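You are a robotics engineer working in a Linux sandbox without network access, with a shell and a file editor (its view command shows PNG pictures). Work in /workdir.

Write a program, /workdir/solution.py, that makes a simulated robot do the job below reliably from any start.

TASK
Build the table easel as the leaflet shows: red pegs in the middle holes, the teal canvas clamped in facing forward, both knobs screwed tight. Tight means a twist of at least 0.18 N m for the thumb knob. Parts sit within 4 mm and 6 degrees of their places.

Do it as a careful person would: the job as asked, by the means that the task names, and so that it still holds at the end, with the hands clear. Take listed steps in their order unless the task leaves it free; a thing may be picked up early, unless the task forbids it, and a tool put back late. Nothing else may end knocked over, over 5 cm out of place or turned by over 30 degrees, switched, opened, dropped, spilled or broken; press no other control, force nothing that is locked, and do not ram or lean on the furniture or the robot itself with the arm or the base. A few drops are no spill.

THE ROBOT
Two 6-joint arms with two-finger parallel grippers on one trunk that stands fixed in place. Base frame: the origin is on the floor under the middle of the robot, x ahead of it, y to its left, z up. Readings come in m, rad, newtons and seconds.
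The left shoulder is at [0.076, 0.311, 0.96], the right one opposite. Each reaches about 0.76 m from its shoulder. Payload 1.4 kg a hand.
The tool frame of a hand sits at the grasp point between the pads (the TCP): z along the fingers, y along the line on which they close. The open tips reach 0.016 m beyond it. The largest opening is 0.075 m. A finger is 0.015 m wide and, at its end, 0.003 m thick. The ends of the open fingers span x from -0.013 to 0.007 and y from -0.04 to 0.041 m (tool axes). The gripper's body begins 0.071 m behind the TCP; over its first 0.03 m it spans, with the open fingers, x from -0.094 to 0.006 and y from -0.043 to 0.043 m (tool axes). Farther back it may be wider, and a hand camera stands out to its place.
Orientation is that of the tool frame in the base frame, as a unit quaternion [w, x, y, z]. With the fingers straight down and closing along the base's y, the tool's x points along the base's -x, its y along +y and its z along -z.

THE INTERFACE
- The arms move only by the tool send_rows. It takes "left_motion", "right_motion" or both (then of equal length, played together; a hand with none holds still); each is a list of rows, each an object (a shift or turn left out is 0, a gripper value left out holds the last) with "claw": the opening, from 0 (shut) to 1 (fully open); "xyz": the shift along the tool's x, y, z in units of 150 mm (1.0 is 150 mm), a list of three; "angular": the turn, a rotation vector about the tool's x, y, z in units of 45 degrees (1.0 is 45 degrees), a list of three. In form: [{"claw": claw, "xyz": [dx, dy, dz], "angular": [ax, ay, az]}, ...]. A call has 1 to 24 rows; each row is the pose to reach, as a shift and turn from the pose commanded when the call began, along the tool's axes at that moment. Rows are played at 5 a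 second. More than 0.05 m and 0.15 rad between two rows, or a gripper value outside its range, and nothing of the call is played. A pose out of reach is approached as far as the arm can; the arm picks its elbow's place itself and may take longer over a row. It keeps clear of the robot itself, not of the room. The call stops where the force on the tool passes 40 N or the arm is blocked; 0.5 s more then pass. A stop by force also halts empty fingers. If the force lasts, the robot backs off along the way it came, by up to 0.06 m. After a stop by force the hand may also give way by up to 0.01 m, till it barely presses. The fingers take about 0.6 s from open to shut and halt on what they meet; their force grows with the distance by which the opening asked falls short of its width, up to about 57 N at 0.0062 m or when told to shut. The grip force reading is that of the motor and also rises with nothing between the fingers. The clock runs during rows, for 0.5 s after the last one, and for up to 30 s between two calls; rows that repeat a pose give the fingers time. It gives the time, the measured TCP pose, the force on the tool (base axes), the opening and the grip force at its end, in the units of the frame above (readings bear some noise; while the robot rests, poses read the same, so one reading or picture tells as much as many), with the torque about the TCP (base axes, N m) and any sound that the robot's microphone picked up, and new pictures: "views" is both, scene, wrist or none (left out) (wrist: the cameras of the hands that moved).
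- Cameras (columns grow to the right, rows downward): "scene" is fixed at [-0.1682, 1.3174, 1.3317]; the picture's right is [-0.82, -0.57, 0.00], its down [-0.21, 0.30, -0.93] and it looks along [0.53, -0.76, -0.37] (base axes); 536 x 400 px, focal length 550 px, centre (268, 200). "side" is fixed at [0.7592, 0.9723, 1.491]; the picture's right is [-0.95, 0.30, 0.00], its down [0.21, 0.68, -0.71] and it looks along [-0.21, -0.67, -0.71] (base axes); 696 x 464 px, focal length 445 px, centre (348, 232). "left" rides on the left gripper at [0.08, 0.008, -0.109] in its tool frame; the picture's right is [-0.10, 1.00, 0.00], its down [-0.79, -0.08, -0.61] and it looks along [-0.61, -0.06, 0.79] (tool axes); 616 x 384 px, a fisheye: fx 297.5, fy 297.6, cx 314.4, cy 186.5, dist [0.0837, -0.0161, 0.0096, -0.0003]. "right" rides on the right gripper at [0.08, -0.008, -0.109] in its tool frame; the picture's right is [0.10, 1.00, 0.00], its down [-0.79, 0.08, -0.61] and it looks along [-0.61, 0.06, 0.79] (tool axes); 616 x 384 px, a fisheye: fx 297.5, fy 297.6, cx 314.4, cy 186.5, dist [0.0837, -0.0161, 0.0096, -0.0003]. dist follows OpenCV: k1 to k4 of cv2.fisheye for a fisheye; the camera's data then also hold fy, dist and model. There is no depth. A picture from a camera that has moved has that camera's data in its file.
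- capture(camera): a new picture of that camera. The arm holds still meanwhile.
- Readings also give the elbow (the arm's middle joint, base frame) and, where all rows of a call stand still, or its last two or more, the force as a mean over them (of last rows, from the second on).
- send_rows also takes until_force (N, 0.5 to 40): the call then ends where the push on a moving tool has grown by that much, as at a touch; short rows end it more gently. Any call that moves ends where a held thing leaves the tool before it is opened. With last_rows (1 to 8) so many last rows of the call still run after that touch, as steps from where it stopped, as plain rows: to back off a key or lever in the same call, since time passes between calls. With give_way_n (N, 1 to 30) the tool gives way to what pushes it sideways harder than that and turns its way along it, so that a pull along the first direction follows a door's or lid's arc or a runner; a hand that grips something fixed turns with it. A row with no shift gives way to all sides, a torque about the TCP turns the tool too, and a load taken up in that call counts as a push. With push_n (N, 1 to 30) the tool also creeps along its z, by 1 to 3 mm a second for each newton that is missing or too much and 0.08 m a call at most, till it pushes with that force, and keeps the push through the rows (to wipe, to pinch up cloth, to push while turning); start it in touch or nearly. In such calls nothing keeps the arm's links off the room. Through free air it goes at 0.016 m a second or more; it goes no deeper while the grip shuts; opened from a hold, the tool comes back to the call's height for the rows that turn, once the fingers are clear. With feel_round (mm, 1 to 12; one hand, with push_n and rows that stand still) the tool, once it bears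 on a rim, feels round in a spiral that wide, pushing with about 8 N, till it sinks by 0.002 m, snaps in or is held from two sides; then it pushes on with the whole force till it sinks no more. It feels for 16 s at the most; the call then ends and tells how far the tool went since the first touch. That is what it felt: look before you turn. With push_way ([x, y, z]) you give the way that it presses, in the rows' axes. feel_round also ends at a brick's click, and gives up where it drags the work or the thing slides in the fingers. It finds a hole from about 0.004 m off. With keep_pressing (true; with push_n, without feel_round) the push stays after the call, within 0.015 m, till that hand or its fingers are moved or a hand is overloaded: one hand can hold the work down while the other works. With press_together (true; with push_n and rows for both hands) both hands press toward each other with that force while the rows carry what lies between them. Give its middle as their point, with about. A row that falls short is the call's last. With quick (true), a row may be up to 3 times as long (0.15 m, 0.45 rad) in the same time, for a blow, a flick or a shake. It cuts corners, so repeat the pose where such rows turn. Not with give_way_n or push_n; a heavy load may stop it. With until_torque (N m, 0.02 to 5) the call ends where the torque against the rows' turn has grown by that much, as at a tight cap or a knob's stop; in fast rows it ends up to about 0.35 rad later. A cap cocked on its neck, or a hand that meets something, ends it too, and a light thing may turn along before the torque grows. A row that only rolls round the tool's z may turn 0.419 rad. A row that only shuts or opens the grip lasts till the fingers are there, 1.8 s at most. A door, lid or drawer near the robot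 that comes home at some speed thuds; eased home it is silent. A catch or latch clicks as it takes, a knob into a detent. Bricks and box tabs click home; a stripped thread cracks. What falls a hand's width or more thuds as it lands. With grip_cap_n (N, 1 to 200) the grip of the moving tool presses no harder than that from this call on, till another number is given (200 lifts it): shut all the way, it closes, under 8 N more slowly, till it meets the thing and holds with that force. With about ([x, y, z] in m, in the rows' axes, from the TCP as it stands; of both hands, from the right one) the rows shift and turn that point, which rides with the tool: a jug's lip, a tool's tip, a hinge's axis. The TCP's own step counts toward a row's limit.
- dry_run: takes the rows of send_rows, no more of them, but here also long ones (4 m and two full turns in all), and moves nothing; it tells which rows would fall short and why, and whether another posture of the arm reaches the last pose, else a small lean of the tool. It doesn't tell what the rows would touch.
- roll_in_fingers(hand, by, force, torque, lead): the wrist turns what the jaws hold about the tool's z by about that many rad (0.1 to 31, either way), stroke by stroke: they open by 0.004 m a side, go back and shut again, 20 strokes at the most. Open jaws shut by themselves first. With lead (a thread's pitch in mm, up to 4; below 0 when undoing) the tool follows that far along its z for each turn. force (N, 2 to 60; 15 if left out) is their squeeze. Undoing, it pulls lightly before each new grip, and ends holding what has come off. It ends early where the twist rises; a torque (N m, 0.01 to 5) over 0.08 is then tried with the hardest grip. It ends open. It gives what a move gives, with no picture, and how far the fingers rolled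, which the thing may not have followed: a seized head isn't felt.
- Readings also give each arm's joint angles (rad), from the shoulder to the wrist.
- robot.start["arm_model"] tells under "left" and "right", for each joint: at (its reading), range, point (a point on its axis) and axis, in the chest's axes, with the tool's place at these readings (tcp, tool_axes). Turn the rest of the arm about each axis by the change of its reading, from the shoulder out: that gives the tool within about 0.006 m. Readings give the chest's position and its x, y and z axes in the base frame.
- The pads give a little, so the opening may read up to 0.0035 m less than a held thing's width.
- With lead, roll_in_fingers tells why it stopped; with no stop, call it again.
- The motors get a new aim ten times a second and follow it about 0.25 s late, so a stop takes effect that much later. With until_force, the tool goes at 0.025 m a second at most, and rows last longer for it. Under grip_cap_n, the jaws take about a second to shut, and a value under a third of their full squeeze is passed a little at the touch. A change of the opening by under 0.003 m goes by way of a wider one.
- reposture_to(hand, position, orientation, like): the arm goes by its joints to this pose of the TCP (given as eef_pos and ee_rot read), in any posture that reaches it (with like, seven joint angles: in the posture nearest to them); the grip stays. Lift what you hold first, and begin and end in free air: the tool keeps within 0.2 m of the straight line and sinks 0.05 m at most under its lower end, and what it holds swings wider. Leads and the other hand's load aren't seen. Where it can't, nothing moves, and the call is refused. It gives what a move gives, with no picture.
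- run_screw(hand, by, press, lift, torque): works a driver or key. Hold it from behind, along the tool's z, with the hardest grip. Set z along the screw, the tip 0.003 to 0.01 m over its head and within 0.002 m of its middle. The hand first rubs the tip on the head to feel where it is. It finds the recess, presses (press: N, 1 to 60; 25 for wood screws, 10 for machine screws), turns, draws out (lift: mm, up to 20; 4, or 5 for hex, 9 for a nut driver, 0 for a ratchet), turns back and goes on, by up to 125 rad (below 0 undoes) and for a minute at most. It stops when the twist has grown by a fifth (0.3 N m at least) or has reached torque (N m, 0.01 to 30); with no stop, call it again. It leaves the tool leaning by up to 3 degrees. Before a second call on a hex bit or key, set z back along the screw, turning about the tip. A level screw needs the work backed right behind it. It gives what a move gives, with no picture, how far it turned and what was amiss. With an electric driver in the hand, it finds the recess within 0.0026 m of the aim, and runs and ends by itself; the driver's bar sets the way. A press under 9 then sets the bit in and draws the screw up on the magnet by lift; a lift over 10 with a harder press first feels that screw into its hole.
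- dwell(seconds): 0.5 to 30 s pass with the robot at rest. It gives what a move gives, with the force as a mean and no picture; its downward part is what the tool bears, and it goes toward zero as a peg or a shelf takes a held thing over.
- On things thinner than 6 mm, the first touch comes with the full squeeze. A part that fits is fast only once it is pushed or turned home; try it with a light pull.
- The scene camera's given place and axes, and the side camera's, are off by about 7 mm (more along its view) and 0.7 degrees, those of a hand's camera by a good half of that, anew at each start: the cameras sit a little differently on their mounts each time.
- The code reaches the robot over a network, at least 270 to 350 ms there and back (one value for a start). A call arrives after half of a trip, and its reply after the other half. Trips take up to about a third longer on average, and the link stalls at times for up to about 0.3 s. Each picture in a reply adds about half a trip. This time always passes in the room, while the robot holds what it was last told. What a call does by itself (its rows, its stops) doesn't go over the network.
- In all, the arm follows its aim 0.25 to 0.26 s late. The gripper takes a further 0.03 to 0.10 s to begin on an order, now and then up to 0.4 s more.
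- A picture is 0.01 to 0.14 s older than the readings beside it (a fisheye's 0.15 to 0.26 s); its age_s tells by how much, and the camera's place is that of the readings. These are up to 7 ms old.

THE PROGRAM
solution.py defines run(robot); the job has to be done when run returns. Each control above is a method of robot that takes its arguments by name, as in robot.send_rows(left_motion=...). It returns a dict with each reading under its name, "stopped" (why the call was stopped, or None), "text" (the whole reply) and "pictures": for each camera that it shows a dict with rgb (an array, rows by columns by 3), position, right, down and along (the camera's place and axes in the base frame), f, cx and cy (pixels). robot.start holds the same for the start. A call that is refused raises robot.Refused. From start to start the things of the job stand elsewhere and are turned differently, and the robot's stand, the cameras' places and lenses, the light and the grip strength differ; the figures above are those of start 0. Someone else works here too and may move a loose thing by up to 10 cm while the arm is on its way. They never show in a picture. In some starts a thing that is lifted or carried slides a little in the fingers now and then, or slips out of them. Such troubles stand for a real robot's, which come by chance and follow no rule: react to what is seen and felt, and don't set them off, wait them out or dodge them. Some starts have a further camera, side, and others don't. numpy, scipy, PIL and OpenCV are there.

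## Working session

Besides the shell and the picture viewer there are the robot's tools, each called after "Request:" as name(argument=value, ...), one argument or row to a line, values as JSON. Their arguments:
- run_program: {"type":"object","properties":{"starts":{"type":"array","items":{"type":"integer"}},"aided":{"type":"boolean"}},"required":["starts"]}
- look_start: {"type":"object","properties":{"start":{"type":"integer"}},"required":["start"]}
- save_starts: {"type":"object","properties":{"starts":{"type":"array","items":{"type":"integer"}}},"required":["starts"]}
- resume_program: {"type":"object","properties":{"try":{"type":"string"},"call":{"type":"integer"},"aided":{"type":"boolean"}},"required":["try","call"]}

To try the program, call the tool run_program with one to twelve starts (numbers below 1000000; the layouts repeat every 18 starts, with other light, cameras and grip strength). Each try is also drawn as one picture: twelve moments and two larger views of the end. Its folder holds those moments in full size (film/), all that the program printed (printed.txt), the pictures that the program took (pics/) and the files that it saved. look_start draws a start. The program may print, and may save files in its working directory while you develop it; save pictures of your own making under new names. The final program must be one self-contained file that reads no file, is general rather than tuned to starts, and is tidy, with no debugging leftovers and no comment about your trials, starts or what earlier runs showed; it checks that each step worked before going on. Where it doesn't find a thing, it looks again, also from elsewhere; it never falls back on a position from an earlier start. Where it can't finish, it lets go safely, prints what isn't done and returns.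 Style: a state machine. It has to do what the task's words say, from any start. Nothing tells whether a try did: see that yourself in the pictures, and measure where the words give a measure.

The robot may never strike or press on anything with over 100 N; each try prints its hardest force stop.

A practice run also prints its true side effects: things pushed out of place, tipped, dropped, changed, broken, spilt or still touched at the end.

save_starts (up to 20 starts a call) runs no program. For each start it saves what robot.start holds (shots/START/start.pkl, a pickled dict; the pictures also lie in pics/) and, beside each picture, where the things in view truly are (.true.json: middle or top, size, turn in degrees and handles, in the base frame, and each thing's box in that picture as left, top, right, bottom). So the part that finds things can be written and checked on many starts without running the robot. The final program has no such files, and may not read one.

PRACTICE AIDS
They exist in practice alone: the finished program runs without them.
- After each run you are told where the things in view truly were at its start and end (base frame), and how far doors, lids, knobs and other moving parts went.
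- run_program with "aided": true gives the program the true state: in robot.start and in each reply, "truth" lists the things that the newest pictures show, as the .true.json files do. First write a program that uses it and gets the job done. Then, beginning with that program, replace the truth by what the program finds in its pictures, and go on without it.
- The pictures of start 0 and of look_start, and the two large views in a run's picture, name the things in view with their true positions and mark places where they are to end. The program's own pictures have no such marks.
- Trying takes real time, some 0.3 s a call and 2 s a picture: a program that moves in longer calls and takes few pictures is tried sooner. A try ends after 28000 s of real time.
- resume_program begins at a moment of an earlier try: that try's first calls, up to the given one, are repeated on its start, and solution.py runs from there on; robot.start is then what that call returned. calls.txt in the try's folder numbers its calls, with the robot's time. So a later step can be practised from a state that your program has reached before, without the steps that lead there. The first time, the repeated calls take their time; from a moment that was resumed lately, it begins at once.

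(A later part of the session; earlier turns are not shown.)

```bash
cd /workdir; cat src/f_motion.py src/g_survey.py
```

```text
from e_belief import *

# ---------------------------------------------------------------- keeping clear

FAR = 0.03
TRAVEL_GAP = 0.018
LINK_RADIUS = 0.042


class Trouble(Exception):
    """A step did not work; the text says what was seen or felt."""


class Stopped(Trouble):
    """A move ended early: on a force, on a torque or because the arm was blocked."""


class Unsuited(Trouble):
    """The easel does not stand well for a step."""


def link_balls(places):
    """Centres of balls that cover an arm from its shoulder to its wrist."""
    shares = np.linspace(0, 1, 6)[:, None]
    return np.concatenate([places[..., k, None, :] * (1 - shares) + places[..., k + 1, None, :] * shares
                           for k in (1, 2)] + [places[..., 4:5, :]], -2)


def lowest(shape, poses):
    """How far the shape keeps above the table at each pose."""
    return (poses[:, 2, :3] @ shape.corners.T).min(1) + poses[:, 2, 3] - TABLE_Z


def hand_gaps(poses, opening, obstacles, on_table=False):
    """The least gap, up to FAR, of a hand at each of these poses. With on_table, the fingertips
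    may come down to the table."""
    fingers = jaws(round(opening * 1000))
    gaps = [lowest(PALM, poses), lowest(CAMERA, poses), np.full(len(poses), FAR)]
    tips = lowest(fingers, poses)
    gaps.append(np.where(tips > -0.0015, FAR, tips) if on_table else tips)
    gaps += [shape_gap(shape, poses, still, T, FAR)
             for shape in (fingers, PALM, CAMERA) for still, T in obstacles]
    return np.min(gaps, axis=0)


class Room:
    """What an arm has to keep clear of, with its opening and its load as (shape, pose in the
    tool)."""

    def __init__(self, arm, opening, obstacles, load=None, other=None):
        self.arm, self.opening, self.load = arm, opening, load
        self.obstacles, self.other = list(obstacles), other

    def gaps(self, Q, on_table=False):
        """The least gap, up to FAR, at each of these joint readings. With on_table, the
        fingertips and the load may come down to the table."""
        poses, places, _ = self.arm.links(np.atleast_2d(Q))
        balls, trunk = link_balls(places), [(TRUNK, np.eye(4))]
        gaps = [hand_gaps(poses, self.opening, self.obstacles + trunk, on_table)]
        moving = [(shape, poses) for shape in (jaws(round(self.opening * 1000)), PALM, CAMERA)]
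        if self.load:
            shape, where = self.load[0], poses @ self.load[1]
            moving.append((shape, where))
            gaps += [shape_gap(shape, where, still, T, FAR) for still, T in self.obstacles + trunk]
            gaps += [] if on_table else [lowest(shape, where)]
        for still, T in self.obstacles:
            gaps.append(still.gap(apply(inv(T), balls), FAR + LINK_RADIUS).min(1) - LINK_RADIUS)
        if self.other:
            gaps += self.gaps_to_other_arm(moving, balls)
        return np.min(gaps, axis=0)

    def gaps_to_other_arm(self, moving, balls):
        extra = 0.012
        T, places, _ = self.other.links(self.other.q)
        theirs, reach = link_balls(places), FAR + LINK_RADIUS + extra
        gaps = [np.linalg.norm(balls[:, :, None] - theirs, axis=3).min((1, 2)) - 2 * LINK_RADIUS]
        for shape, where in moving:
            local = (theirs - where[:, None, :3, 3]) @ where[:, :3, :3]
            gaps.append(shape.gap(local, reach).min(1) - LINK_RADIUS)
        for still in (jaws(round(self.other.opening * 1000)), PALM, CAMERA):
            gaps.append(still.gap(apply(inv(T), balls), reach).min(1) - LINK_RADIUS)
            gaps += [shape_gap(shape, where, still, T, FAR + extra) for shape, where in moving]
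        return [gap - extra for gap in gaps]

    def route(self, start, goal, random):
        """Waypoints of a clear way between two postures, or None. Two trees of ways grow from
        the ends; near the ends, the way may be as tight as they are."""
        ends, widening = np.minimum(self.gaps([start, goal]) - 0.002, TRAVEL_GAP), 0.25

        def advance(a, b):
            """How far from a toward b the way is clear."""
            Q = np.linspace(a, b, 2 + int(joint_way(a, b) / 0.010))
            needed = np.minimum(np.minimum(ends[0] + widening * joint_way(Q, start),
                                           ends[1] + widening * joint_way(Q, goal)), TRAVEL_GAP)
            for first in range(1, len(Q), 16):
                tight = np.flatnonzero(self.gaps(Q[first:first + 16]) < needed[first:first + 16])
                if len(tight):
                    return Q[max(first + tight[0] - 2, 0)]
            return b

        if advance(start, goal) is goal:
            return [start, goal]
        trees = [[start]], [[goal]]
        for attempt in range(500):
            mine, theirs = trees[attempt % 2], trees[1 - attempt % 2]
            widening = 0.25 / (1 + attempt / 40)
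            way = mine[random.integers(len(mine)) * (random.random() < 0.7)]
            via = advance(way[-1], self.waypoint(way[-1], theirs[0][0], attempt, random))
            if joint_way(via, way[-1]) < 0.015:
                continue
            mine.append(way + [via])
            for rest in (theirs[0], min(theirs, key=lambda w: joint_way(w[-1], via)))[len(theirs) == 1:]:
                if advance(via, rest[-1]) is rest[-1]:
                    way = mine[-1] + rest[::-1]
                    way, k = way[::-1] if attempt % 2 else way, 1
                    while k < len(way) - 1:
                        if advance(way[k - 1], way[k + 1]) is way[k + 1]:
                            del way[k]
                        else:
                            k += 1
                    return way
        return None

    def waypoint(self, near, far, attempt, random):
        """A posture worth trying on the way: raised, drawn back, and more random as attempts fail."""
        wild = min(attempt / 60, 1) * random.random()
        q = near + random.uniform(0, 0.6) ** 2 * (far - near) * (random.random() > wild)
        T = forward(self.arm.hand, q + random.normal(0, 0.02 + 0.3 * wild ** 2, 6))
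        inward = unit((arm_base(self.arm.hand) - T[:3, 3]) * vec(1, 1, 0))
        T = moved(T, random.uniform(0, 0.4) ** 2 * EZ + random.uniform(0, 0.33) ** 2 * inward
                  - random.uniform(0, 0.3) ** 2 * T[:3, 2] + random.normal(0, 0.06 * wild, 3))
        return np.clip(inverse(self.arm.hand, T)[0], JOINT_LOW + 0.05, JOINT_HIGH - 0.05)


def joint_way(a, b):
    """About how far the hand's farthest point travels between two postures."""
    return np.linalg.norm((a - b) * vec(0.55, 0.5, 0.4, 0.28, 0.22, 0.14), axis=-1)


# ---------------------------------------------------------------- moving the arms

# How far a joint's command has to lead before friction lets the joint follow.
STICTION = vec(4, 17, 13, 13, 10, 7) * 1e-3
SHAKE = STICTION * vec(1, 1, -1, 1, 1, 1)
STIFFNESS = vec(80, 80, 80, 10, 10, 10)
DROOP = vec(0, 1.5, 3.3, -1, 0, 0) * 1e-3
WEIGHT = {"upright": 0.4, "ledge": 1.1, "canvas": 0.6, "clamp": 0.5, "rail": 0.2}


def tool_reading(reply, hand):
    w, x, y, z = reply[hand + "_ee_rot"]
    return pose(Rotation.from_quat([x, y, z, w]).as_matrix(), reply[hand + "_eef_pos"])


def give(arm, Q, force, point):
    """By how much the commands must lead the joints for a point of the tool to exert this force."""
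    T, places, ways = arm.links(Q)
    levers = (T[..., :3, :] @ np.r_[point, 1])[..., None, :] - places
    return (ways * np.cross(levers, force)).sum(-1) / STIFFNESS


def shaken(Q, strength):
    """These postures with a small shake added, which keeps the joints from sticking."""
    return Q + (strength * (-1) ** np.arange(len(Q)))[:, None] * SHAKE


class Driver:
    """Moves the arms and takes pictures, and keeps the belief's readings up to date."""

    def __init__(self, robot):
        self.robot, start = robot, robot.start
        self.belief = Belief({hand: inv(tool_reading(start, hand)) @ camera_pose(start["pictures"][hand])
                              for hand in HANDS})
        self.arms = self.belief.arms
        self.read(start)
        for hand, arm in self.arms.items():
            arm.command, arm.lens = tool_reading(start, hand), Lens(start["pictures"][hand])
            arm.aim = arm.q

    def other(self, arm):
        return next(a for a in self.arms.values() if a is not arm)

    def read(self, reply):
        self.reply = reply
        for hand, arm in self.arms.items():
            self.belief.arm_moved(arm, inverse(hand, tool_reading(reply, hand))[0])
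            arm.opening = reply[hand + "_opening"]
            arm.force = np.array(reply[hand + "_contact_force"], float)
        return reply

    def picture(self, arm):
        shot = self.robot.capture(camera=arm.hand)["pictures"][arm.hand]
        view = View(self.arms, arm.hand, shot)
        arm.table_colour = view.table_colour
        return view

    def room(self, arm, opening=None):
        """The arm's surroundings as they are believed to be now."""
        held = self.belief.held(arm)
        return Room(arm, arm.opening if opening is None else opening, self.belief.placed(without=[held]),
                    held and (held.shape, held.local), self.other(arm))

    def send(self, arm, poses, opening=None, **options):
        """Command these poses, one per row."""
        for first in range(0, len(poses), 24):
            rows = []
            for T in poses[first:first + 24]:
                step = inv(arm.command) @ T
                rows.append({"xyz": (step[:3, 3] / 0.15).tolist(),
                             "angular": (rotvec(step) / (np.pi / 4)).tolist()})
                if opening is not None:
                    rows[-1]["claw"] = float(np.clip(opening / FULL_OPENING, 0, 1))
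            reply = self.read(self.robot.send_rows(**{arm.hand + "_motion": rows}, **options))
            arm.command = T
            held = self.belief.held(arm)
            if reply["stopped"]:
                self.resume(arm, reply)
            if held and opening is None and arm.opening < 0.004:
                raise Trouble(f"the jaws are empty: the {held.kind} has slipped out")
            if reply["stopped"]:
                raise Stopped(reply["stopped"].split(";")[0])
        return reply

    def resume(self, arm, reply):
        """After a call that ended where it liked, command the pose at which the tool rests."""
        arm.command, arm.aim = tool_reading(reply, arm.hand), arm.q
        try:
            self.read(self.robot.reposture_to(hand=arm.hand, position=list(reply[arm.hand + "_eef_pos"]),
                                              orientation=list(reply[arm.hand + "_ee_rot"])))
        except self.robot.Refused:
            pass

    def play(self, arm, Q, **options):
        """Command these joint readings, one per row; steps that are too long are divided."""
        Q, held = np.array(Q) + arm.bias - DROOP, self.belief.held(arm)
        if held:
            Q += give(arm, Q, WEIGHT.get(held.kind, 0.0) * EZ, apply(held.local, held.shape.middle))
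        Q = np.clip(Q, JOINT_LOW - 0.02, JOINT_HIGH + 0.02)
        poses, last = [], arm.command
        for T in forward(arm.hand, Q):
            distance, angle = apart(last, T)
            n = 1 + int(max(distance / 0.048, angle / 0.145))
            poses += [blend(last, T, (k + 1) / n) for k in range(n)]
            last = T
        return self.send(arm, poses, **options)

    def paced(self, arm, way, speed):
        """Postures along these waypoints, one per row, at up to this speed and gently at the ends."""
        Q = np.vstack([np.linspace(a, b, 2 + int(joint_way(a, b) / 0.004)) for a, b in zip(way, way[1:])])
        T = forward(arm.hand, Q)
        cosines = (np.einsum("nij,nij->n", T[1:, :3, :3], T[:-1, :3, :3]) - 1) / 2
        rows = np.maximum(np.linalg.norm(np.diff(T[:, :3, 3], axis=0), axis=1) / (0.2 * speed),
                          np.arccos(np.clip(cosines, -1, 1)) / min(0.13, speed))
        rows = np.r_[0, np.cumsum(rows + 1e-9)]
        n = int(rows[-1] + 2.5)
        steps = np.minimum(np.minimum(np.arange(1, n + 1), np.arange(n, 0, -1)) / 2.5, 1)
        at = np.cumsum(steps) / steps.sum() * rows[-1]
        return np.column_stack([np.interp(at, rows, joint) for joint in Q.T])

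    def follow(self, arm, way, speed, **options):
        """Go along the waypoints, leading each joint by its friction."""
        Q = self.paced(arm, way, speed)
        lead, leads = np.zeros(6), []
        for step in np.diff(np.vstack([way[0], Q]), axis=0):
            lead = np.clip(lead + 4 * step, -0.7 * STICTION, 0.7 * STICTION)
            leads.append(lead)
        arm.aim = way[-1]
        return self.play(arm, np.vstack([Q + leads, Q[-1] + lead]), **options)

    def travel(self, arm, goal, speed=0.2, opening=None):
        """Go to a posture along a clear way. If the arm is stopped, it steps back and tries
        once more, slowly."""
        widest = None if opening is None else max(opening, arm.opening)
        for last_try in (False, True):
            way = self.room(arm, opening=widest).route(arm.q, goal, self.belief.random)
            if way is None:
                raise Trouble(f"no clear way for the {arm.hand} arm")
            arm.bias, arm.rests = np.zeros(6), 0
            try:
                self.follow(arm, way, 0.08 if last_try else speed, opening=opening)
                return
            except Stopped:
                Q = np.vstack([way[0], self.paced(arm, way, 0.1)])
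                here = np.argmin(joint_way(Q, arm.q))
                self.follow(arm, [arm.q, *Q[max(here - 4, 0):here + 1][::-1]], 0.08)
                if last_try:
                    raise

    def straight(self, arm, start, goal, count=None):
        """Postures that take the tool along a straight line."""
        count = count or 2 + int(apart(start, goal)[0] / 0.01)
        return arm.solve(np.array([blend(start, goal, s) for s in np.linspace(0, 1, count)]))[0]

    def line(self, arm, goal, speed=0.06, **options):
        return self.follow(arm, self.straight(arm, arm.tool(), goal), speed, **options)

    def glide(self, arm, goal, step=0.002, shake=1.3, push=None, **options):
        """Go straight to the goal in small, shaken steps, so that friction leaves little of a
        miss. push is a force and the point of the tool that is to exert it."""
        start = arm.tool(arm.aim)
        distance, angle = apart(start, goal)
        Q = self.straight(arm, start, goal, 2 + int(max(distance / step, angle / 0.02)))[1:]
        arm.aim, tail = Q[-1], shake * vec(1, 1, 0.9, 0.75, 0.55, 0)
        Q = shaken(np.vstack([Q, np.tile(Q[-1], (6, 1))]), np.r_[np.full(len(Q), shake), tail])
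        return self.play(arm, Q + (give(arm, Q, *push) if push else 0), **options)

    def hover(self, arm, goal, step=0.004):
        """Glide to a goal in free air, and make up from then on for the sag that shows there."""
        self.glide(arm, goal, step)
        arm.rests = min(arm.rests + 1, 4)
        arm.bias = arm.bias + (arm.aim - arm.q) / (arm.rests + 0.7)

    def relax(self, arm):
        """Stop pressing on whatever the tool touches."""
        arm.aim = arm.q
        self.play(arm, [arm.q, arm.q])

    def jaws_to(self, arm, opening, **options):
        return self.send(arm, [arm.command] * 2, opening, **options)
from f_motion import *

# ---------------------------------------------------------------- looking

# Joint angles, in degrees, from which the hands' cameras see the whole table between them.
SURVEY = {
    "left": ((-26, 5, 92, 81, 1, 26), (-32, 40, 49, 80, 12, 22), (-17, 35, 61, 72, 6, -39),
             (15, 19, 91, 70, -10, 40), (22, 20, 76, 63, 11, -31), (38, 10, 88, 81, -7, -39)),
    "right": ((41, 21, 74, 78, 9, -31), (37, 42, 46, 80, -13, -32), (21, 24, 84, 66, 8, -72),
              (3, 33, 65, 62, -5, 46), (12, 19, 77, 73, -20, -2), (6, -5, 102, 81, 0, 4)),
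}
PARKED = vec(1.0, -0.05, 1.45, 1.2, 0, 0)


def parked(arm):
    return PARKED * vec(SIDE[arm.hand], 1, 1, 1, 1, 1)


def table_outline(belief, views):
    """The table's top as a flat solid, from where the pictures show its colour."""
    x, y = np.meshgrid(np.arange(0.1, 1.1, 0.005), np.arange(-0.8, 1.1, 0.005), indexing="ij")
    cells = np.dstack([x, y, np.full(x.shape, TABLE_Z)])
    green = np.zeros(x.shape, bool)
    for view in views:
        seen = apply(inv(belief.camera(view)), cells)
        pixels = view.project(seen)
        green |= (view.inside(pixels) & (np.linalg.norm(seen, axis=2) < 0.6)
                  & (sample(view.likeness(("table",)), pixels) > 0.6))
    labels, _ = ndimage.label(ndimage.binary_opening(green, iterations=2))
    top = cells[labels == 1 + np.argmax(np.bincount(labels.ravel())[1:])]
    top = top[ConvexHull(top[:, :2]).vertices]
    return Solid(np.vstack([top - EZ, top + EZ]))


def vantages(arm, point, room, distances, random, count=1500):
    """Clear postures from which the arm's camera looks at the point past its own fingers."""
    out = point - arm_base(arm.hand)
    R = (axis_turns(2, np.arctan2(out[1], out[0]) + random.uniform(-0.5, 0.5, count))
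         @ axis_turns(1, -random.uniform(-0.1, 1.6, count))
         @ axis_turns(0, random.uniform(-0.9, 0.9, count))
         @ axis_turns(2, random.uniform(-1.8, 1.8, count)) @ TOOL_DOWN)
    rays = np.column_stack([random.uniform(-0.4, 0.4, count), random.uniform(-0.42, -0.18, count),
                            np.ones(count)])
    rays *= (random.uniform(*distances, count) / np.linalg.norm(rays, axis=1))[:, None]
    poses = np.tile(np.eye(4), (count, 1, 1))
    poses[:, :3, :3] = R
    poses[:, :3, 3] = point - np.einsum("nij,nj->ni", R, apply(arm.camera_in_tool(), rays))
    Q, spare = arm.solve(poses)
    Q = Q[spare > 0.08][:150]
    return Q[room.gaps(Q) > TRAVEL_GAP] if len(Q) else Q


def shown(arm, q, points, placed):
    """How well the arm's camera would show each of these points on the table from a posture."""
    T = arm.tool(q)
    camera = T @ arm.camera_in_tool()
    seen = apply(inv(camera), points)
    free = ~hidden(camera[:3, 3], points, placed + hand_shapes(arm.opening, T), 0.008)
    distance = np.linalg.norm(seen, axis=1)
    steep = (camera[2, 3] - TABLE_Z) / distance
    return arm.lens.inside(arm.lens.project(seen), 20) * free * np.minimum(0.42 * steep / distance, 1)


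def best_vantages(belief, arm, other, points, bodies, room):
    """Postures for a look, first those whose picture would tell most about how the two bodies
    stand to each other at these points."""
    pivot = np.mean(points, axis=0)
    J = np.vstack([belief.jacobian(body, pivot) for body in bodies])
    prior = np.diag(np.tile(vec(4e-4, 4e-4, 4e-4, 4e-3, 4e-3, 4e-3) ** 2, 3))
    prior[:12, :12] += J @ belief.spread @ J.T
    prior[12:, 12:] *= 50
    between = np.vstack([lever(shift(*pivot), point)[:3] for point in points])
    between = np.hstack([between, -between, 0 * between])
    scored = []
    for q in vantages(arm, pivot, room, (0.11, 0.32), belief.random)[:30]:
        T = arm.tool(q)
        precision = np.linalg.inv(prior)
        for k, body in enumerate(bodies):
            others = ([(b.shape, b.pose) for b in belief.bodies if b is not body]
                      + hand_shapes(arm.opening, T) + other.gripper())
            outline = Outline(arm.lens, T @ arm.camera_in_tool(), body.shape, body.pose, pivot, others, [])
            A = np.zeros((len(outline.pixels), 18))
            A[:, 6 * k:6 * k + 6], A[:, 12:] = outline.jacobian, -outline.jacobian
            precision += A.T @ (A * outline.weight[:, None] * 0.3)
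        scored.append((np.sqrt(np.trace(between @ np.linalg.inv(precision) @ between.T) / len(points))
                       + 1e-4 * joint_way(q, arm.q), q))
    return [q for _, q in sorted(scored, key=lambda pair: pair[0])]
```

```bash
cd /workdir; cat src/ga_finding.py src/h_plans.py
```

```text
# ---------------------------------------------------------------- finding things

WHOLE_TABLE = (0.16, 0.94, -0.56, 0.88)
INVENTORY = {"foot": 1, "leaflet": 1, "ledge": 1, "upright": 2, "clamp": 1, "canvas block": 1,
             "canvas": 1, "rail": 1, "peg block": 1, "peg": 2, "knob": 2, "cup": 2}
IN_GROOVE = shift(0, 0, 0.006)
ON_EASEL = vec(0.002, 0.002, 0.003, 0.02, 0.02, 0.015)

# The ways in which a thing may rest, each with the height at which its outline is plainest.
RESTS = {kind: [(LYING[kind], height)] for kind, height in {
    "foot": 0.026, "leaflet": 0.0, "ledge": 0.0135, "upright": 0.0135, "canvas block": 0.0,
    "clamp": 0.0165, "rail": 0.0115, "peg block": 0.025, "peg": 0.007, "knob": 0.014, "cup": 0.02}.items()}
RESTS["peg"].append((shift(0, 0, 0.026), 0.036))
SEARCH_COLOURS = {**PAINT, **dict.fromkeys(("canvas block", "peg block", "clamp"), ("brown", "maroon"))}


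def silhouette(view, camera, placed):
    """The pixels that these placed shapes cover."""
    mask = np.zeros(view.image.shape[:2], np.uint8)
    for shape, T in placed:
        for solid in shape.solids:
            points = apply(inv(camera) @ T, solid.wires)
            points = points[points[:, 2] > 0.005]
            if len(points) > 2:
                cv2.fillConvexPoly(mask, cv2.convexHull(np.round(view.project(points)).astype(np.int32)), 1)
    return cv2.dilate(mask, np.ones((5, 5), np.uint8))


def colour_map(belief, views, cells, colours, see_through=()):
    """How well the pictures show these colours at each cell, where no known thing is in the way."""
    total, weights = np.zeros((2,) + cells.shape[:2], np.float32)
    size, coarse = cells.shape[1::-1], cv2.resize(cells, None, fx=0.25, fy=0.25, interpolation=cv2.INTER_AREA)
    for view in views:
        camera = belief.camera(view)
        seen = apply(inv(camera), coarse)
        pixels = cv2.resize(view.project(seen).astype(np.float32), size)
        known = [(b.shape, b.pose) for b in belief.bodies if b.kind not in see_through]
        free = 1 - silhouette(view, camera, known + view.hands(belief)).astype(np.float32)
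        weight = cv2.resize((view.inside(view.project(seen), 6) / (seen ** 2).sum(2) ** 2).astype(np.float32), size)
        weight *= sample(free, pixels)
        total += weight * sample(view.likeness(colours), pixels)
        weights += weight
    return (total + 0.3) / (weights + 1)


def stencil(kind, rest, height, pixel):
    """A thing's outline from above as a filter: plus inside it, minus round it and in its holes.
    At height 0, only the front edge of its base is meant."""
    shape = SHAPES[kind]
    middle = apply(rest, shape.middle - (height == 0) * (shape.half[1] - 0.01) * EY) * vec(1, 1, 0)
    count = int(norm((rest[:2, :3] @ shape.half)) / pixel) + 7
    steps = np.arange(-count, count + 1) * pixel
    x, y = np.meshgrid(steps, steps, indexing="ij")
    points = apply(inv(rest), np.dstack([x, y, np.full(x.shape, height)]) + middle)
    inside = shape.depth(points) < 0
    for outline, normal in shape.rims:
        if (rest[:3, :3] @ normal)[2] > 0.9:
            inside &= Solid(np.vstack([outline + 0.05 * normal, outline - 0.05 * normal])).depth(points) > 0
    front = points[..., 1] < shape.corners[:, 1].min() + (0.02 if height == 0 else 1)
    if height == 0:
        inside = front & (np.abs(points - shape.middle) < shape.half)[..., :2].all(-1)
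    away = ndimage.distance_transform_edt(~ndimage.binary_fill_holes(inside)) * pixel
    around = ~inside & front & (away < 0.013) & ((away == 0) | (away > 0.0045))
    return np.float32(inside / inside.sum() - around / around.sum()), middle


def candidates(belief, views, kind, region):
    """The poses, likeliest first, at which the pictures' colours suggest such a thing."""
    shape, found = SHAPES[kind], []
    pixel = 0.004 if shape.radius > 0.06 else 0.002
    x, y = (np.arange(4 * int((high - low) / pixel / 4)) * pixel + low for low, high in (region[:2], region[2:]))
    x, y = np.meshgrid(x, y, indexing="ij")
    for rest, height in RESTS[kind]:
        cells = np.dstack([x, y, np.full(x.shape, TABLE_Z + height)])
        shown = colour_map(belief, views, cells, SEARCH_COLOURS[kind], ("peg block",) * (kind == "peg"))
        kernel, middle = stencil(kind, rest, height, pixel)
        count = 1 if kind in ROUND and abs(rest[2, 2]) > 0.9 else 2 * int(max(1.6 * shape.radius / pixel, 12))
        scores, yaws = np.full(x.shape, -1.0), np.zeros(x.shape)
        for yaw in np.arange(count) * 2 * np.pi / count:
            spin = cv2.getRotationMatrix2D((len(kernel) // 2,) * 2, np.degrees(yaw), 1)
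            score = cv2.filter2D(shown, -1, cv2.warpAffine(kernel, spin, kernel.shape))
            yaws[score > scores], scores = yaw, np.maximum(scores, score)
        if belief.table:
            scores[belief.table.depth(cells) > -0.005] = -1
        peaks = (scores > 0.2) & (scores == ndimage.maximum_filter(scores, 2 * int(0.012 / pixel) + 1))
        found += [(scores[i, j], flat(x[i, j], y[i, j], TABLE_Z, yaws[i, j]), shift(*-middle) @ rest)
                  for i, j in np.argwhere(peaks)]
    return sorted(found, key=lambda item: -item[0])


def rest_doubt(kind, T):
    tilt = 0.05 if kind == "leaflet" or kind == "peg" and T[2, 2] > 0.9 else 0.001
    size = SHAPES[kind].radius
    return vec(0.002 + 0.02 * size, 0.002 + 0.02 * size, 0.0002 + tilt / 30, tilt, tilt, 0.0018 / size + 0.02)


def best_views(belief, views, kind, T, count):
    """The views that show most of such a thing at T."""
    def lines(view):
        camera = belief.camera(view)
        outline = Outline(view, camera, SHAPES[kind], T, T[:3, 3], belief.scenery(view), [])
        return outline.weight.sum()
    return sorted(views, key=lines, reverse=True)[:count]


def support(belief, views, kind, T, doubt):
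    """How many lines of such a thing's outline at T the views bear out, and how many it has."""
    body = belief.add(kind, T, doubt)
    fits = [belief.fit(view, body) for view in views]
    belief.bodies.remove(body)
    return sum(fit.evidence for fit in fits), sum(fit.lines for fit in fits)


def find(belief, views, kind, region=WHOLE_TABLE):
    """The pose of one more thing of this kind that the views show on the table, or None."""
    if kind == "canvas":
        return find_canvas(belief, views)
    best, options = (0.0, None), candidates(belief, views, kind, region)[:4]
    for yaws in ([0], [-0.35, -0.17, 0.17, 0.35]):
        for score, spot, rest in options if best[1] is None else []:
            if score > 0.7 * options[0][0]:
                telling = best_views(belief, views, kind, spot @ rest, 3)
                flips = kind in ("foot", "ledge", "upright", "clamp") or kind == "peg" and rest[2, 2] < 0.9
                for yaw, flip in itertools.product(yaws, (0, np.pi)[:1 + flips]):
                    T = spot @ turn(EZ, yaw + flip) @ rest
                    evidence, lines = support(belief, telling, kind, T, rest_doubt(kind, T))
                    quality = evidence / (lines + 3)
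                    print("   cand", kind, "%.2f %.2f %d" % (score, quality, lines), T[:3, 3] * 1e3, np.degrees(yaw_of(T)).round())  #D
                    best = max(best, (quality * score ** 0.5 * (quality > 0.45), T), key=lambda item: item[0])
    return best[1]


def find_on_easel(belief, views, place, depths):
    """The pose at which the views show a part on its way into this place, or None."""
    seat, best = belief.all("foot")[0].pose @ place.local, (FAIR_FIT, None)
    for depth in depths:
        T = seat @ shift(0, 0, depth)
        evidence, lines = support(belief, views, place.kind, T, ON_EASEL)
        print("   on easel", place.kind, "%.0f %.2f %d" % (depth * 1e3, evidence / (lines + 3), lines))  #D
        best = max(best, (evidence / (lines + 3), T), key=lambda item: item[0])
    return best[1]


def learn_from(belief, views, body):
    for view in views:
        fit = belief.fit(view, body)
        if fit.good:
            belief.learn(fit)


def settle_on(belief, views, kind, T):
    """Add a thing at about T, and learn from all the views that show it."""
    order = best_views(belief, views, kind, T, len(views))
    learn_from(belief, order, belief.add(kind, T, rest_doubt(kind, T)))


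def find_first_foot(belief, views):
    """Find the foot before the arms' errors are known: in the one picture that shows it best."""
    scores = [(candidates(belief, [view], "foot", (0.2, 0.9, -0.3, 0.7)) + [(0,)])[0][0] for view in views]
    for k in np.argsort(scores)[::-1][:3]:
        T = find(belief, [views[k]], "foot")
        if T is not None:
            settle_on(belief, [views[k]], "foot", T)
            foot = belief.all("foot")[0]
            belief.loosen(foot, (0.02, 0.02, 0, 0, 0, 0.06))
            learn_from(belief, [views[k]] + [views[j] for j in np.argsort(scores)[::-1] if j != k], foot)
            return foot
    return None


def find_canvas(belief, views):
    """The canvas stands in its block's groove; its teal face tells which way round."""
    best = 0.15, None
    x, z = np.meshgrid(np.linspace(-0.06, 0.06, 24), np.linspace(0.03, 0.09, 12))
    for block in belief.all("canvas block"):
        for T in (block.pose @ IN_GROOVE, block.pose @ turn(EZ, np.pi) @ IN_GROOVE):
            face = apply(T, np.dstack([x, np.full(x.shape, -0.008), z]))
            facing = [view for view in views if apply(inv(T), belief.camera(view)[:3, 3])[1] < -0.03]
            teal = colour_map(belief, facing, face, ("teal",), ("canvas block",)).mean() * bool(facing)
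            print("   teal", teal)  #D
            best = max(best, (teal, T), key=lambda item: item[0])
    return best[1]


def take_stock(belief, views):
    """Find in the views what is still missing of the inventory; tells which kinds remain missing."""
    if not belief.all("foot") and not find_first_foot(belief, views):
        return list(INVENTORY)
    belief.table = table_outline(belief, views)
    for kind, count in INVENTORY.items():
        for _ in range(count - len(belief.all(kind))):
            T = find(belief, views, kind)
            if T is not None:
                settle_on(belief, views, kind, T)
    return [kind for kind, count in INVENTORY.items() if len(belief.all(kind)) < count]
from g_survey import *

# ---------------------------------------------------------------- where to take hold of the parts

TIP_REACH, TIP_HALF_WIDTH = 0.0154, 0.0065
LIFT = 0.04
HOVER = 0.018
SKEWS = rad((8, 16, 24))
FIXED = ("peg block", "canvas block", "canvas", "leaflet")


class Grasp:
    """The tool's pose in a part's frame, the part's width there, and how unwelcome it is."""

    def __init__(self, T, width, cost):
        self.T, self.width, self.cost = T, width, cost


def grasps(point, closing, up, tilts, below, width, cost=0.0):
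    """Grasps of a point from above, tilted about the closing line, with the fingertips reaching
    so far below the point."""
    found = []
    for tilt in rad(tilts):
        z = -up * np.cos(tilt) + np.cross(closing, up) * np.sin(tilt)
        ahead = min((below - TIP_HALF_WIDTH * abs(np.sin(tilt))) / np.cos(tilt), TIP_REACH)
        found += [Grasp(frame(point + z * (ahead - TIP_REACH), z, s * closing), width,
                        cost + 0.02 * tilt ** 2) for s in BOTH]
    return found


def edge_grasps(tilt, height):
    """Grasps of the canvas by the strips that stand out beside the uprights."""
    found = []
    for side, s in itertools.product(BOTH, BOTH):
        z = vec(-side * np.cos(tilt), 0, -np.sin(tilt))
        tip = vec(side * (0.0635 + TIP_HALF_WIDTH * np.sin(tilt)), 0, height)
        found.append(Grasp(frame(tip - TIP_REACH * z, z, s * EY), 0.016, 0.03 * tilt))
    return found


def corner_grasps(x, tilt):
    """Grasps of a runner of the foot by the corner that stands out behind the back bar."""
    z = vec(0, -np.sin(tilt), -np.cos(tilt))
    return [Grasp(frame(vec(x, 0.0926, 0.027) - (TIP_REACH + 0.0035) * z, z, s * EX), 0.028, 0.3)
            for s in BOTH]


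TILTS = (-52, -45, -35, -20, 0, 20, 35, 45, 52)
SOME_TILTS = (-45, -22, 0, 22, 45)
GRASPS = {
    "upright": [g for z in (0.07, 0.085, 0.105, 0.13)
                for g in grasps(vec(0, 0, z), EX, EY, (-45, -30, -15, 0, 15, 30), 0.005, 0.020,
                                2 * abs(z - 0.085))],
    "peg": (grasps(vec(0, 0, 0.009), EX, EY, TILTS, 0.0065, 0.014)
            + grasps(vec(0, 0, -0.002), EZ, EY, (0, 20, 35, 45, 52), 0.0065, 0.036, 0.2)
            + grasps(vec(0, 0, 0.009), EX, EZ, (0, 15, 30, 45), 0.006, 0.014)),
    "ledge": [g for x in (-0.11, -0.095, -0.08, -0.04, 0, 0.04, 0.08, 0.095, 0.11)
              for g in grasps(vec(x, 0, 0.007), EY, EZ, TILTS, 0.0055, 0.058, abs(x))],
    "canvas": [g for tilt in (0, 15, 30, 45, 60, 75, 90) for z in (0.06, 0.086)[tilt > 45:]
               for g in edge_grasps(rad(tilt), z)],
    "clamp": [g for x in (-0.055, -0.035, -0.015, 0, 0.015, 0.035, 0.055)
              for g in grasps(vec(x, 0, 0.010), EY, EZ, TILTS, 0.008, 0.048, 2 * abs(x))],
    "rail": [g for x in (0, 0.025, 0.05)
             for g in grasps(vec(x, 0, 0.006), EY, EZ, TILTS, 0.005, 0.022, 3 * x)],
    "knob": grasps(vec(0, 0, 0.012), EY, EZ, (0, 15, 25, 35, 45, 52), 0.007, 0.0275),
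    "cup": grasps(vec(0, 0, 0.022), EY, EZ, (0, 20, 35, 45, 52), 0.006, 0.038),
    "foot": ([g for x in (-0.05, 0, 0.05)
              for g in grasps(vec(x, 0.0776, 0.02), EY, EZ, SOME_TILTS, 0.015, 0.030, abs(x) + 0.03)]
             + [g for x in (-0.099, 0.099) for y in (-0.088, 0.035)
                for g in grasps(vec(x, y, 0.02), EX, EZ, SOME_TILTS, 0.012, 0.028, 0.1)]
             + [g for x in (-0.099, 0.099) for tilt in (25, 38, 50) for g in corner_grasps(x, rad(tilt))]
             + [Grasp(BAR @ g.T, g.width, g.cost)
                for g in grasps(vec(0, 0, -0.015), EY, EZ, SOME_TILTS[1:-1], 0.02, 0.038)]),
}


def opening_for(width, room_each_side):
    return min(width + 2 * room_each_side, FULL_OPENING)


def ease(spare):
    """What it is worth that the joints keep this far from their limits; below 0: not feasible."""
    return np.where(spare > 0.04, 0.3 + 0.7 * np.tanh(spare / 0.2), -1.0)


def nominal_spare(hand, poses):
    """The room that the joints have at these poses of the tool, leaving the arm's errors aside."""
    q, bend = inverse(hand, poses)
    return np.minimum(joint_room(q), bend - 0.1)


class Hold:
    """A way for an arm to hold a part: a grasp, the part's spin in it, and what it is worth."""

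    def __init__(self, arm, grasp, spin, worth, skew=0.0):
        self.arm, self.grasp, self.spin, self.worth, self.skew = arm, grasp, spin, worth, skew
        self.T, self.gap = spin @ grasp.T, FAR

    def opening(self, room_each_side):
        return opening_for(self.grasp.width + 0.025 * abs(self.skew), room_each_side)


def best_worth(holds):
    return max((hold.worth for hold in holds), default=-1.0)


def reachable_holds(arm, kind, choices, path):
    """The holds, best first, with which the arm can follow this path of the part."""
    if not choices:
        return []
    tools = SPINS[kind] @ np.array([g.T for g in choices])[:, None]
    Q, spare = arm.solve(np.array(path)[:, None, None] @ tools)
    worth = ease(spare.min(0)) - 0.03 * (Q[0, ..., 4:] ** 2).sum(-1)
    holds = [Hold(arm, choices[i], SPINS[kind][j], worth[i, j] - choices[i].cost)
             for i, j in np.argwhere(worth > 0)]
    return sorted(holds, key=lambda hold: -hold.worth)


def skewed_holds(arm, kind, choices, T, skew):
    """Holds with the jaws askew on a lying part, which turns into line as they shut."""
    holds, up = [], T[2, :3]
    for grasp in choices:
        spin = SPINS[kind][np.argmin((T @ SPINS[kind] @ grasp.T)[:, 2, 2]
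                                     + np.abs((T @ SPINS[kind] @ grasp.T)[:, 2, 1]))]
        for spin in SPINS[kind] if len(SPINS[kind]) == 2 else [spin]:
            pivot = apply(spin @ grasp.T, 0.01 * EZ)
            spin = shift(*pivot) @ turn(up, skew) @ shift(*-pivot) @ spin
            worth = ease(arm.solve(np.array(pick_path(T)) @ spin @ grasp.T)[1].min())
            if worth > 0:
                holds.append(Hold(arm, grasp, spin, worth - grasp.cost - 0.8 * abs(skew), skew))
    return holds


def off(T, distance):
    """The pose of a part that is drawn back from T along its own z axis."""
    return T @ shift(0, 0, distance)


def pick_path(T, way=EZ):
    return [moved(T, z * way) for z in (0, 0.012, LIFT)]


def fit_path(place, seat):
    return [off(seat, d) for d in np.linspace(0, place.entry + HOVER, 3 + int(place.entry / 0.04))]


def fitting_tools(place, earlier):
    """The grasps that can be had from the table, each with the tool's poses in the foot's frame
    at which it leaves the hand clear of the easel all the way in."""
    standing = shift(0, 0, TABLE_Z)
    easel = [(SHAPES["foot"], standing)] + [(SHAPES[p.kind], standing @ p.local) for p in earlier]
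    found = []
    for grasp in GRASPS[place.kind]:
        tools, opening = SPINS[place.kind] @ grasp.T, opening_for(grasp.width, 0.007)
        lying = standing @ LYING[place.kind] @ shift(0, 0, 0.006 * (place.kind == "canvas"))
        if hand_gaps(lying @ tools, opening, [], True).max() < 0.003:
            continue
        for T in fit_path(place, standing @ place.local):
            tools = tools[hand_gaps(T @ tools, opening, easel) > 0.002] if len(tools) else tools
        found += [(grasp, place.local @ tool, off(place.local, place.entry + HOVER) @ tool)
                  for tool in tools[::1 + len(tools) // 7]]
    return found


def fitting_worth(arm, tools, feet):
    """For each pose of the foot, the worth of the best of these tools for the arm."""
    spare = np.minimum(*(arm.solve(feet[:, None] @ np.array([tool[k] for tool in tools]))[1] for k in (1, 2)))
    return (ease(spare) - [tool[0].cost for tool in tools]).max(1)


class Planner:
    """Chooses arms, grasps and spots on the table. Holds that have failed are worth less."""

    def __init__(self, belief):
        self.belief, self.failed = belief, collections.Counter()

    def clear_holds(self, holds, body, path, least_gap, ignored=()):
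        """Those of the holds that keep the hand clear of all else along the part's path; each
        is charged for coming close."""
        rest = self.belief.placed([body, *ignored, *self.belief.arms.values()])
        own = [(b.shape, path[0] @ inv(body.pose) @ b.pose) for b in self.belief.bodies
               if b is body or b.parent is body]
        found, groups = [], {}
        for hold in holds:
            groups.setdefault((hold.arm, hold.opening(0.007)), []).append(hold)
        for (arm, opening), group in groups.items():
            tips = lowest(jaws(round(opening * 1000)), path[0] @ np.array([hold.T for hold in group]))
            group = [hold for hold, z in zip(group, tips) if z > -0.0015]
            for T in path:
                if not group:
                    break
                Q = arm.solve(T @ np.array([hold.T for hold in group]))[0]
                gaps = Room(arm, opening, rest + own * (T is path[0])).gaps(Q, True)
                for hold, gap in zip(group, gaps):
                    hold.gap = min(gap, hold.gap)
                group = [hold for hold in group if hold.gap > least_gap]
            for hold in group:
                hold.worth -= 60 * max(0.0065 - hold.gap, 0) + 0.25 * self.failed[body, arm, hold.grasp]
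            found += group
        return sorted(found, key=lambda hold: -hold.worth)

    def holds_along(self, body, path, least_gap, choices=None, arms=None, ignored=()):
        holds = [hold for arm in arms or self.belief.arms.values()
                 for hold in reachable_holds(arm, body.kind, choices or GRASPS[body.kind], path)]
        return self.clear_holds(holds, body, path, least_gap, ignored)

    def picks(self, body, T, **options):
        """The ways to pick the body up, or to set it down, at the pose T."""
        return self.holds_along(body, pick_path(T), 0.003, **options)

    def fittings(self, body, place, **options):
        """The ways to hold the body while it goes into its place."""
        seat = self.belief.all("foot")[0].pose @ place.local
        return self.holds_along(body, fit_path(place, seat), 0.0008, **options)

    def all_picks(self, body, ignored=()):
        """The ways to pick the body up where it is; if none is easy, also those with the jaws askew."""
        picks = self.picks(body, body.pose, ignored=ignored)
        if body.pose[2, 2] > 0.9 and body.kind in ROUND or best_worth(picks) > 0.7 and body.kind != "canvas":
            return picks
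        choices = [grasp for grasp in GRASPS[body.kind] if grasp.width == GRASPS[body.kind][0].width]
        holds = [hold for arm in self.belief.arms.values() for skew in SKEWS for s in BOTH
                 for hold in skewed_holds(arm, body.kind, choices, body.pose, s * skew)]
        picks += self.clear_holds(holds, body, pick_path(body.pose), 0.003, ignored)
        return sorted(picks, key=lambda hold: -hold.worth)

    def movable(self, body):
        """The things on the table, other than this body, that may be put elsewhere."""
        return [b for b in self.belief.bodies if b is not body and b.parent is None and b.kind not in FIXED]

    def blockers(self, body, hold):
        """The movable things that stand in the way of a pick."""
        Q = hold.arm.solve(np.array(pick_path(body.pose)) @ hold.T)[0]
        return [other for other in self.movable(body) if Room(
            hold.arm, hold.opening(0.007), [(b.shape, b.pose) for b in self.belief.bodies
                                            if b is other or b.parent is other]).gaps(Q, True).min() < hold.gap - 1e-4]

    @staticmethod
    def pairs(picks, ends):
        """Picks that suit one of the holds at the other end, best first, with what both are worth."""
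        best = {(hold.arm, hold.grasp): hold.worth for hold in ends[::-1]}
        found = [(min(pick.worth, best[pick.arm, pick.grasp]) + 0.2 * (pick.worth + best[pick.arm, pick.grasp]), pick)
                 for pick in picks if (pick.arm, pick.grasp) in best]
        return sorted(found, key=lambda item: -item[0])

    def free_spots(self, body, keep_out, count=2500):
        """Poses at which the body would lie on the table with room all round, and that room."""
        random, table = self.belief.random, self.belief.table
        poses = np.tile(np.eye(4), (count, 1, 1))
        poses[:, :3, :3] = axis_turns(2, random.uniform(-np.pi, np.pi, count))
        poses[:, :3, 3] = random.uniform((0.22, -0.45, TABLE_Z), (0.72, 0.7, TABLE_Z), (count, 3))
        poses = poses @ LYING[body.kind]
        corners = body.shape.corners @ poses[:, :3, :3].transpose(0, 2, 1) + poses[:, None, :3, 3]
        poses = poses[table.depth(corners).max(1) < -0.025]
        room = np.full(len(poses), 0.05)
        for shape, T in self.belief.placed([body]) + list(keep_out):
            room = np.minimum(room, shape_gap(body.shape, poses, shape, T, 0.05))
            poses, room = poses[room > 0.015], room[room > 0.015]
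        return poses, room

    @staticmethod
    def reach_at(kind, spots, holds):
        """For each spot, the worth of the best of these holds there, by the arms' reach alone."""
        worth = np.full(len(spots), -1.0)
        best = {(hold.arm, hold.grasp): hold.worth for hold in holds[::-1]}
        for (arm, grasp), value in best.items():
            tools = SPINS[kind] @ grasp.T
            vertical = (LYING[kind] @ tools)[:, 2]
            tools = tools[(np.abs(vertical[:, 1]) < 0.2) & (vertical[:, 2] < 0.1)]
            if len(tools):
                spare = nominal_spare(arm.hand, spots[:, None] @ tools).max(1)
                worth = np.maximum(worth, np.minimum(ease(spare) - grasp.cost, value))
        return worth

    def stopover(self, body, picks, uses, keep_out=()):
        """A pick and a spot on the table from which the body can be taken up again with one of
        the holds that are of use, as (worth, pick, spot); None if there is none."""
        spots, room = self.free_spots(body, keep_out)
        worth = np.minimum(self.reach_at(body.kind, spots, picks), self.reach_at(body.kind, spots, uses))
        far = np.linalg.norm(spots[:, :3, 3] - body.pose[:3, 3], axis=1)
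        found, choices = [], list({hold.grasp: None for hold in picks + uses})
        for k in np.argsort(-(worth + 4 * room - 0.1 * far))[:min(40, np.sum(worth > 0))]:
            there = self.picks(body, spots[k], choices=choices)
            before, after = self.pairs(picks, there), self.pairs(there, uses)
            if before and after:
                found.append((min(before[0][0], after[0][0]) + 4 * room[k] - 0.2, before[0][1], spots[k]))
            if len(found) == 4:
                break
        return max(found, key=lambda item: item[0], default=None)
```

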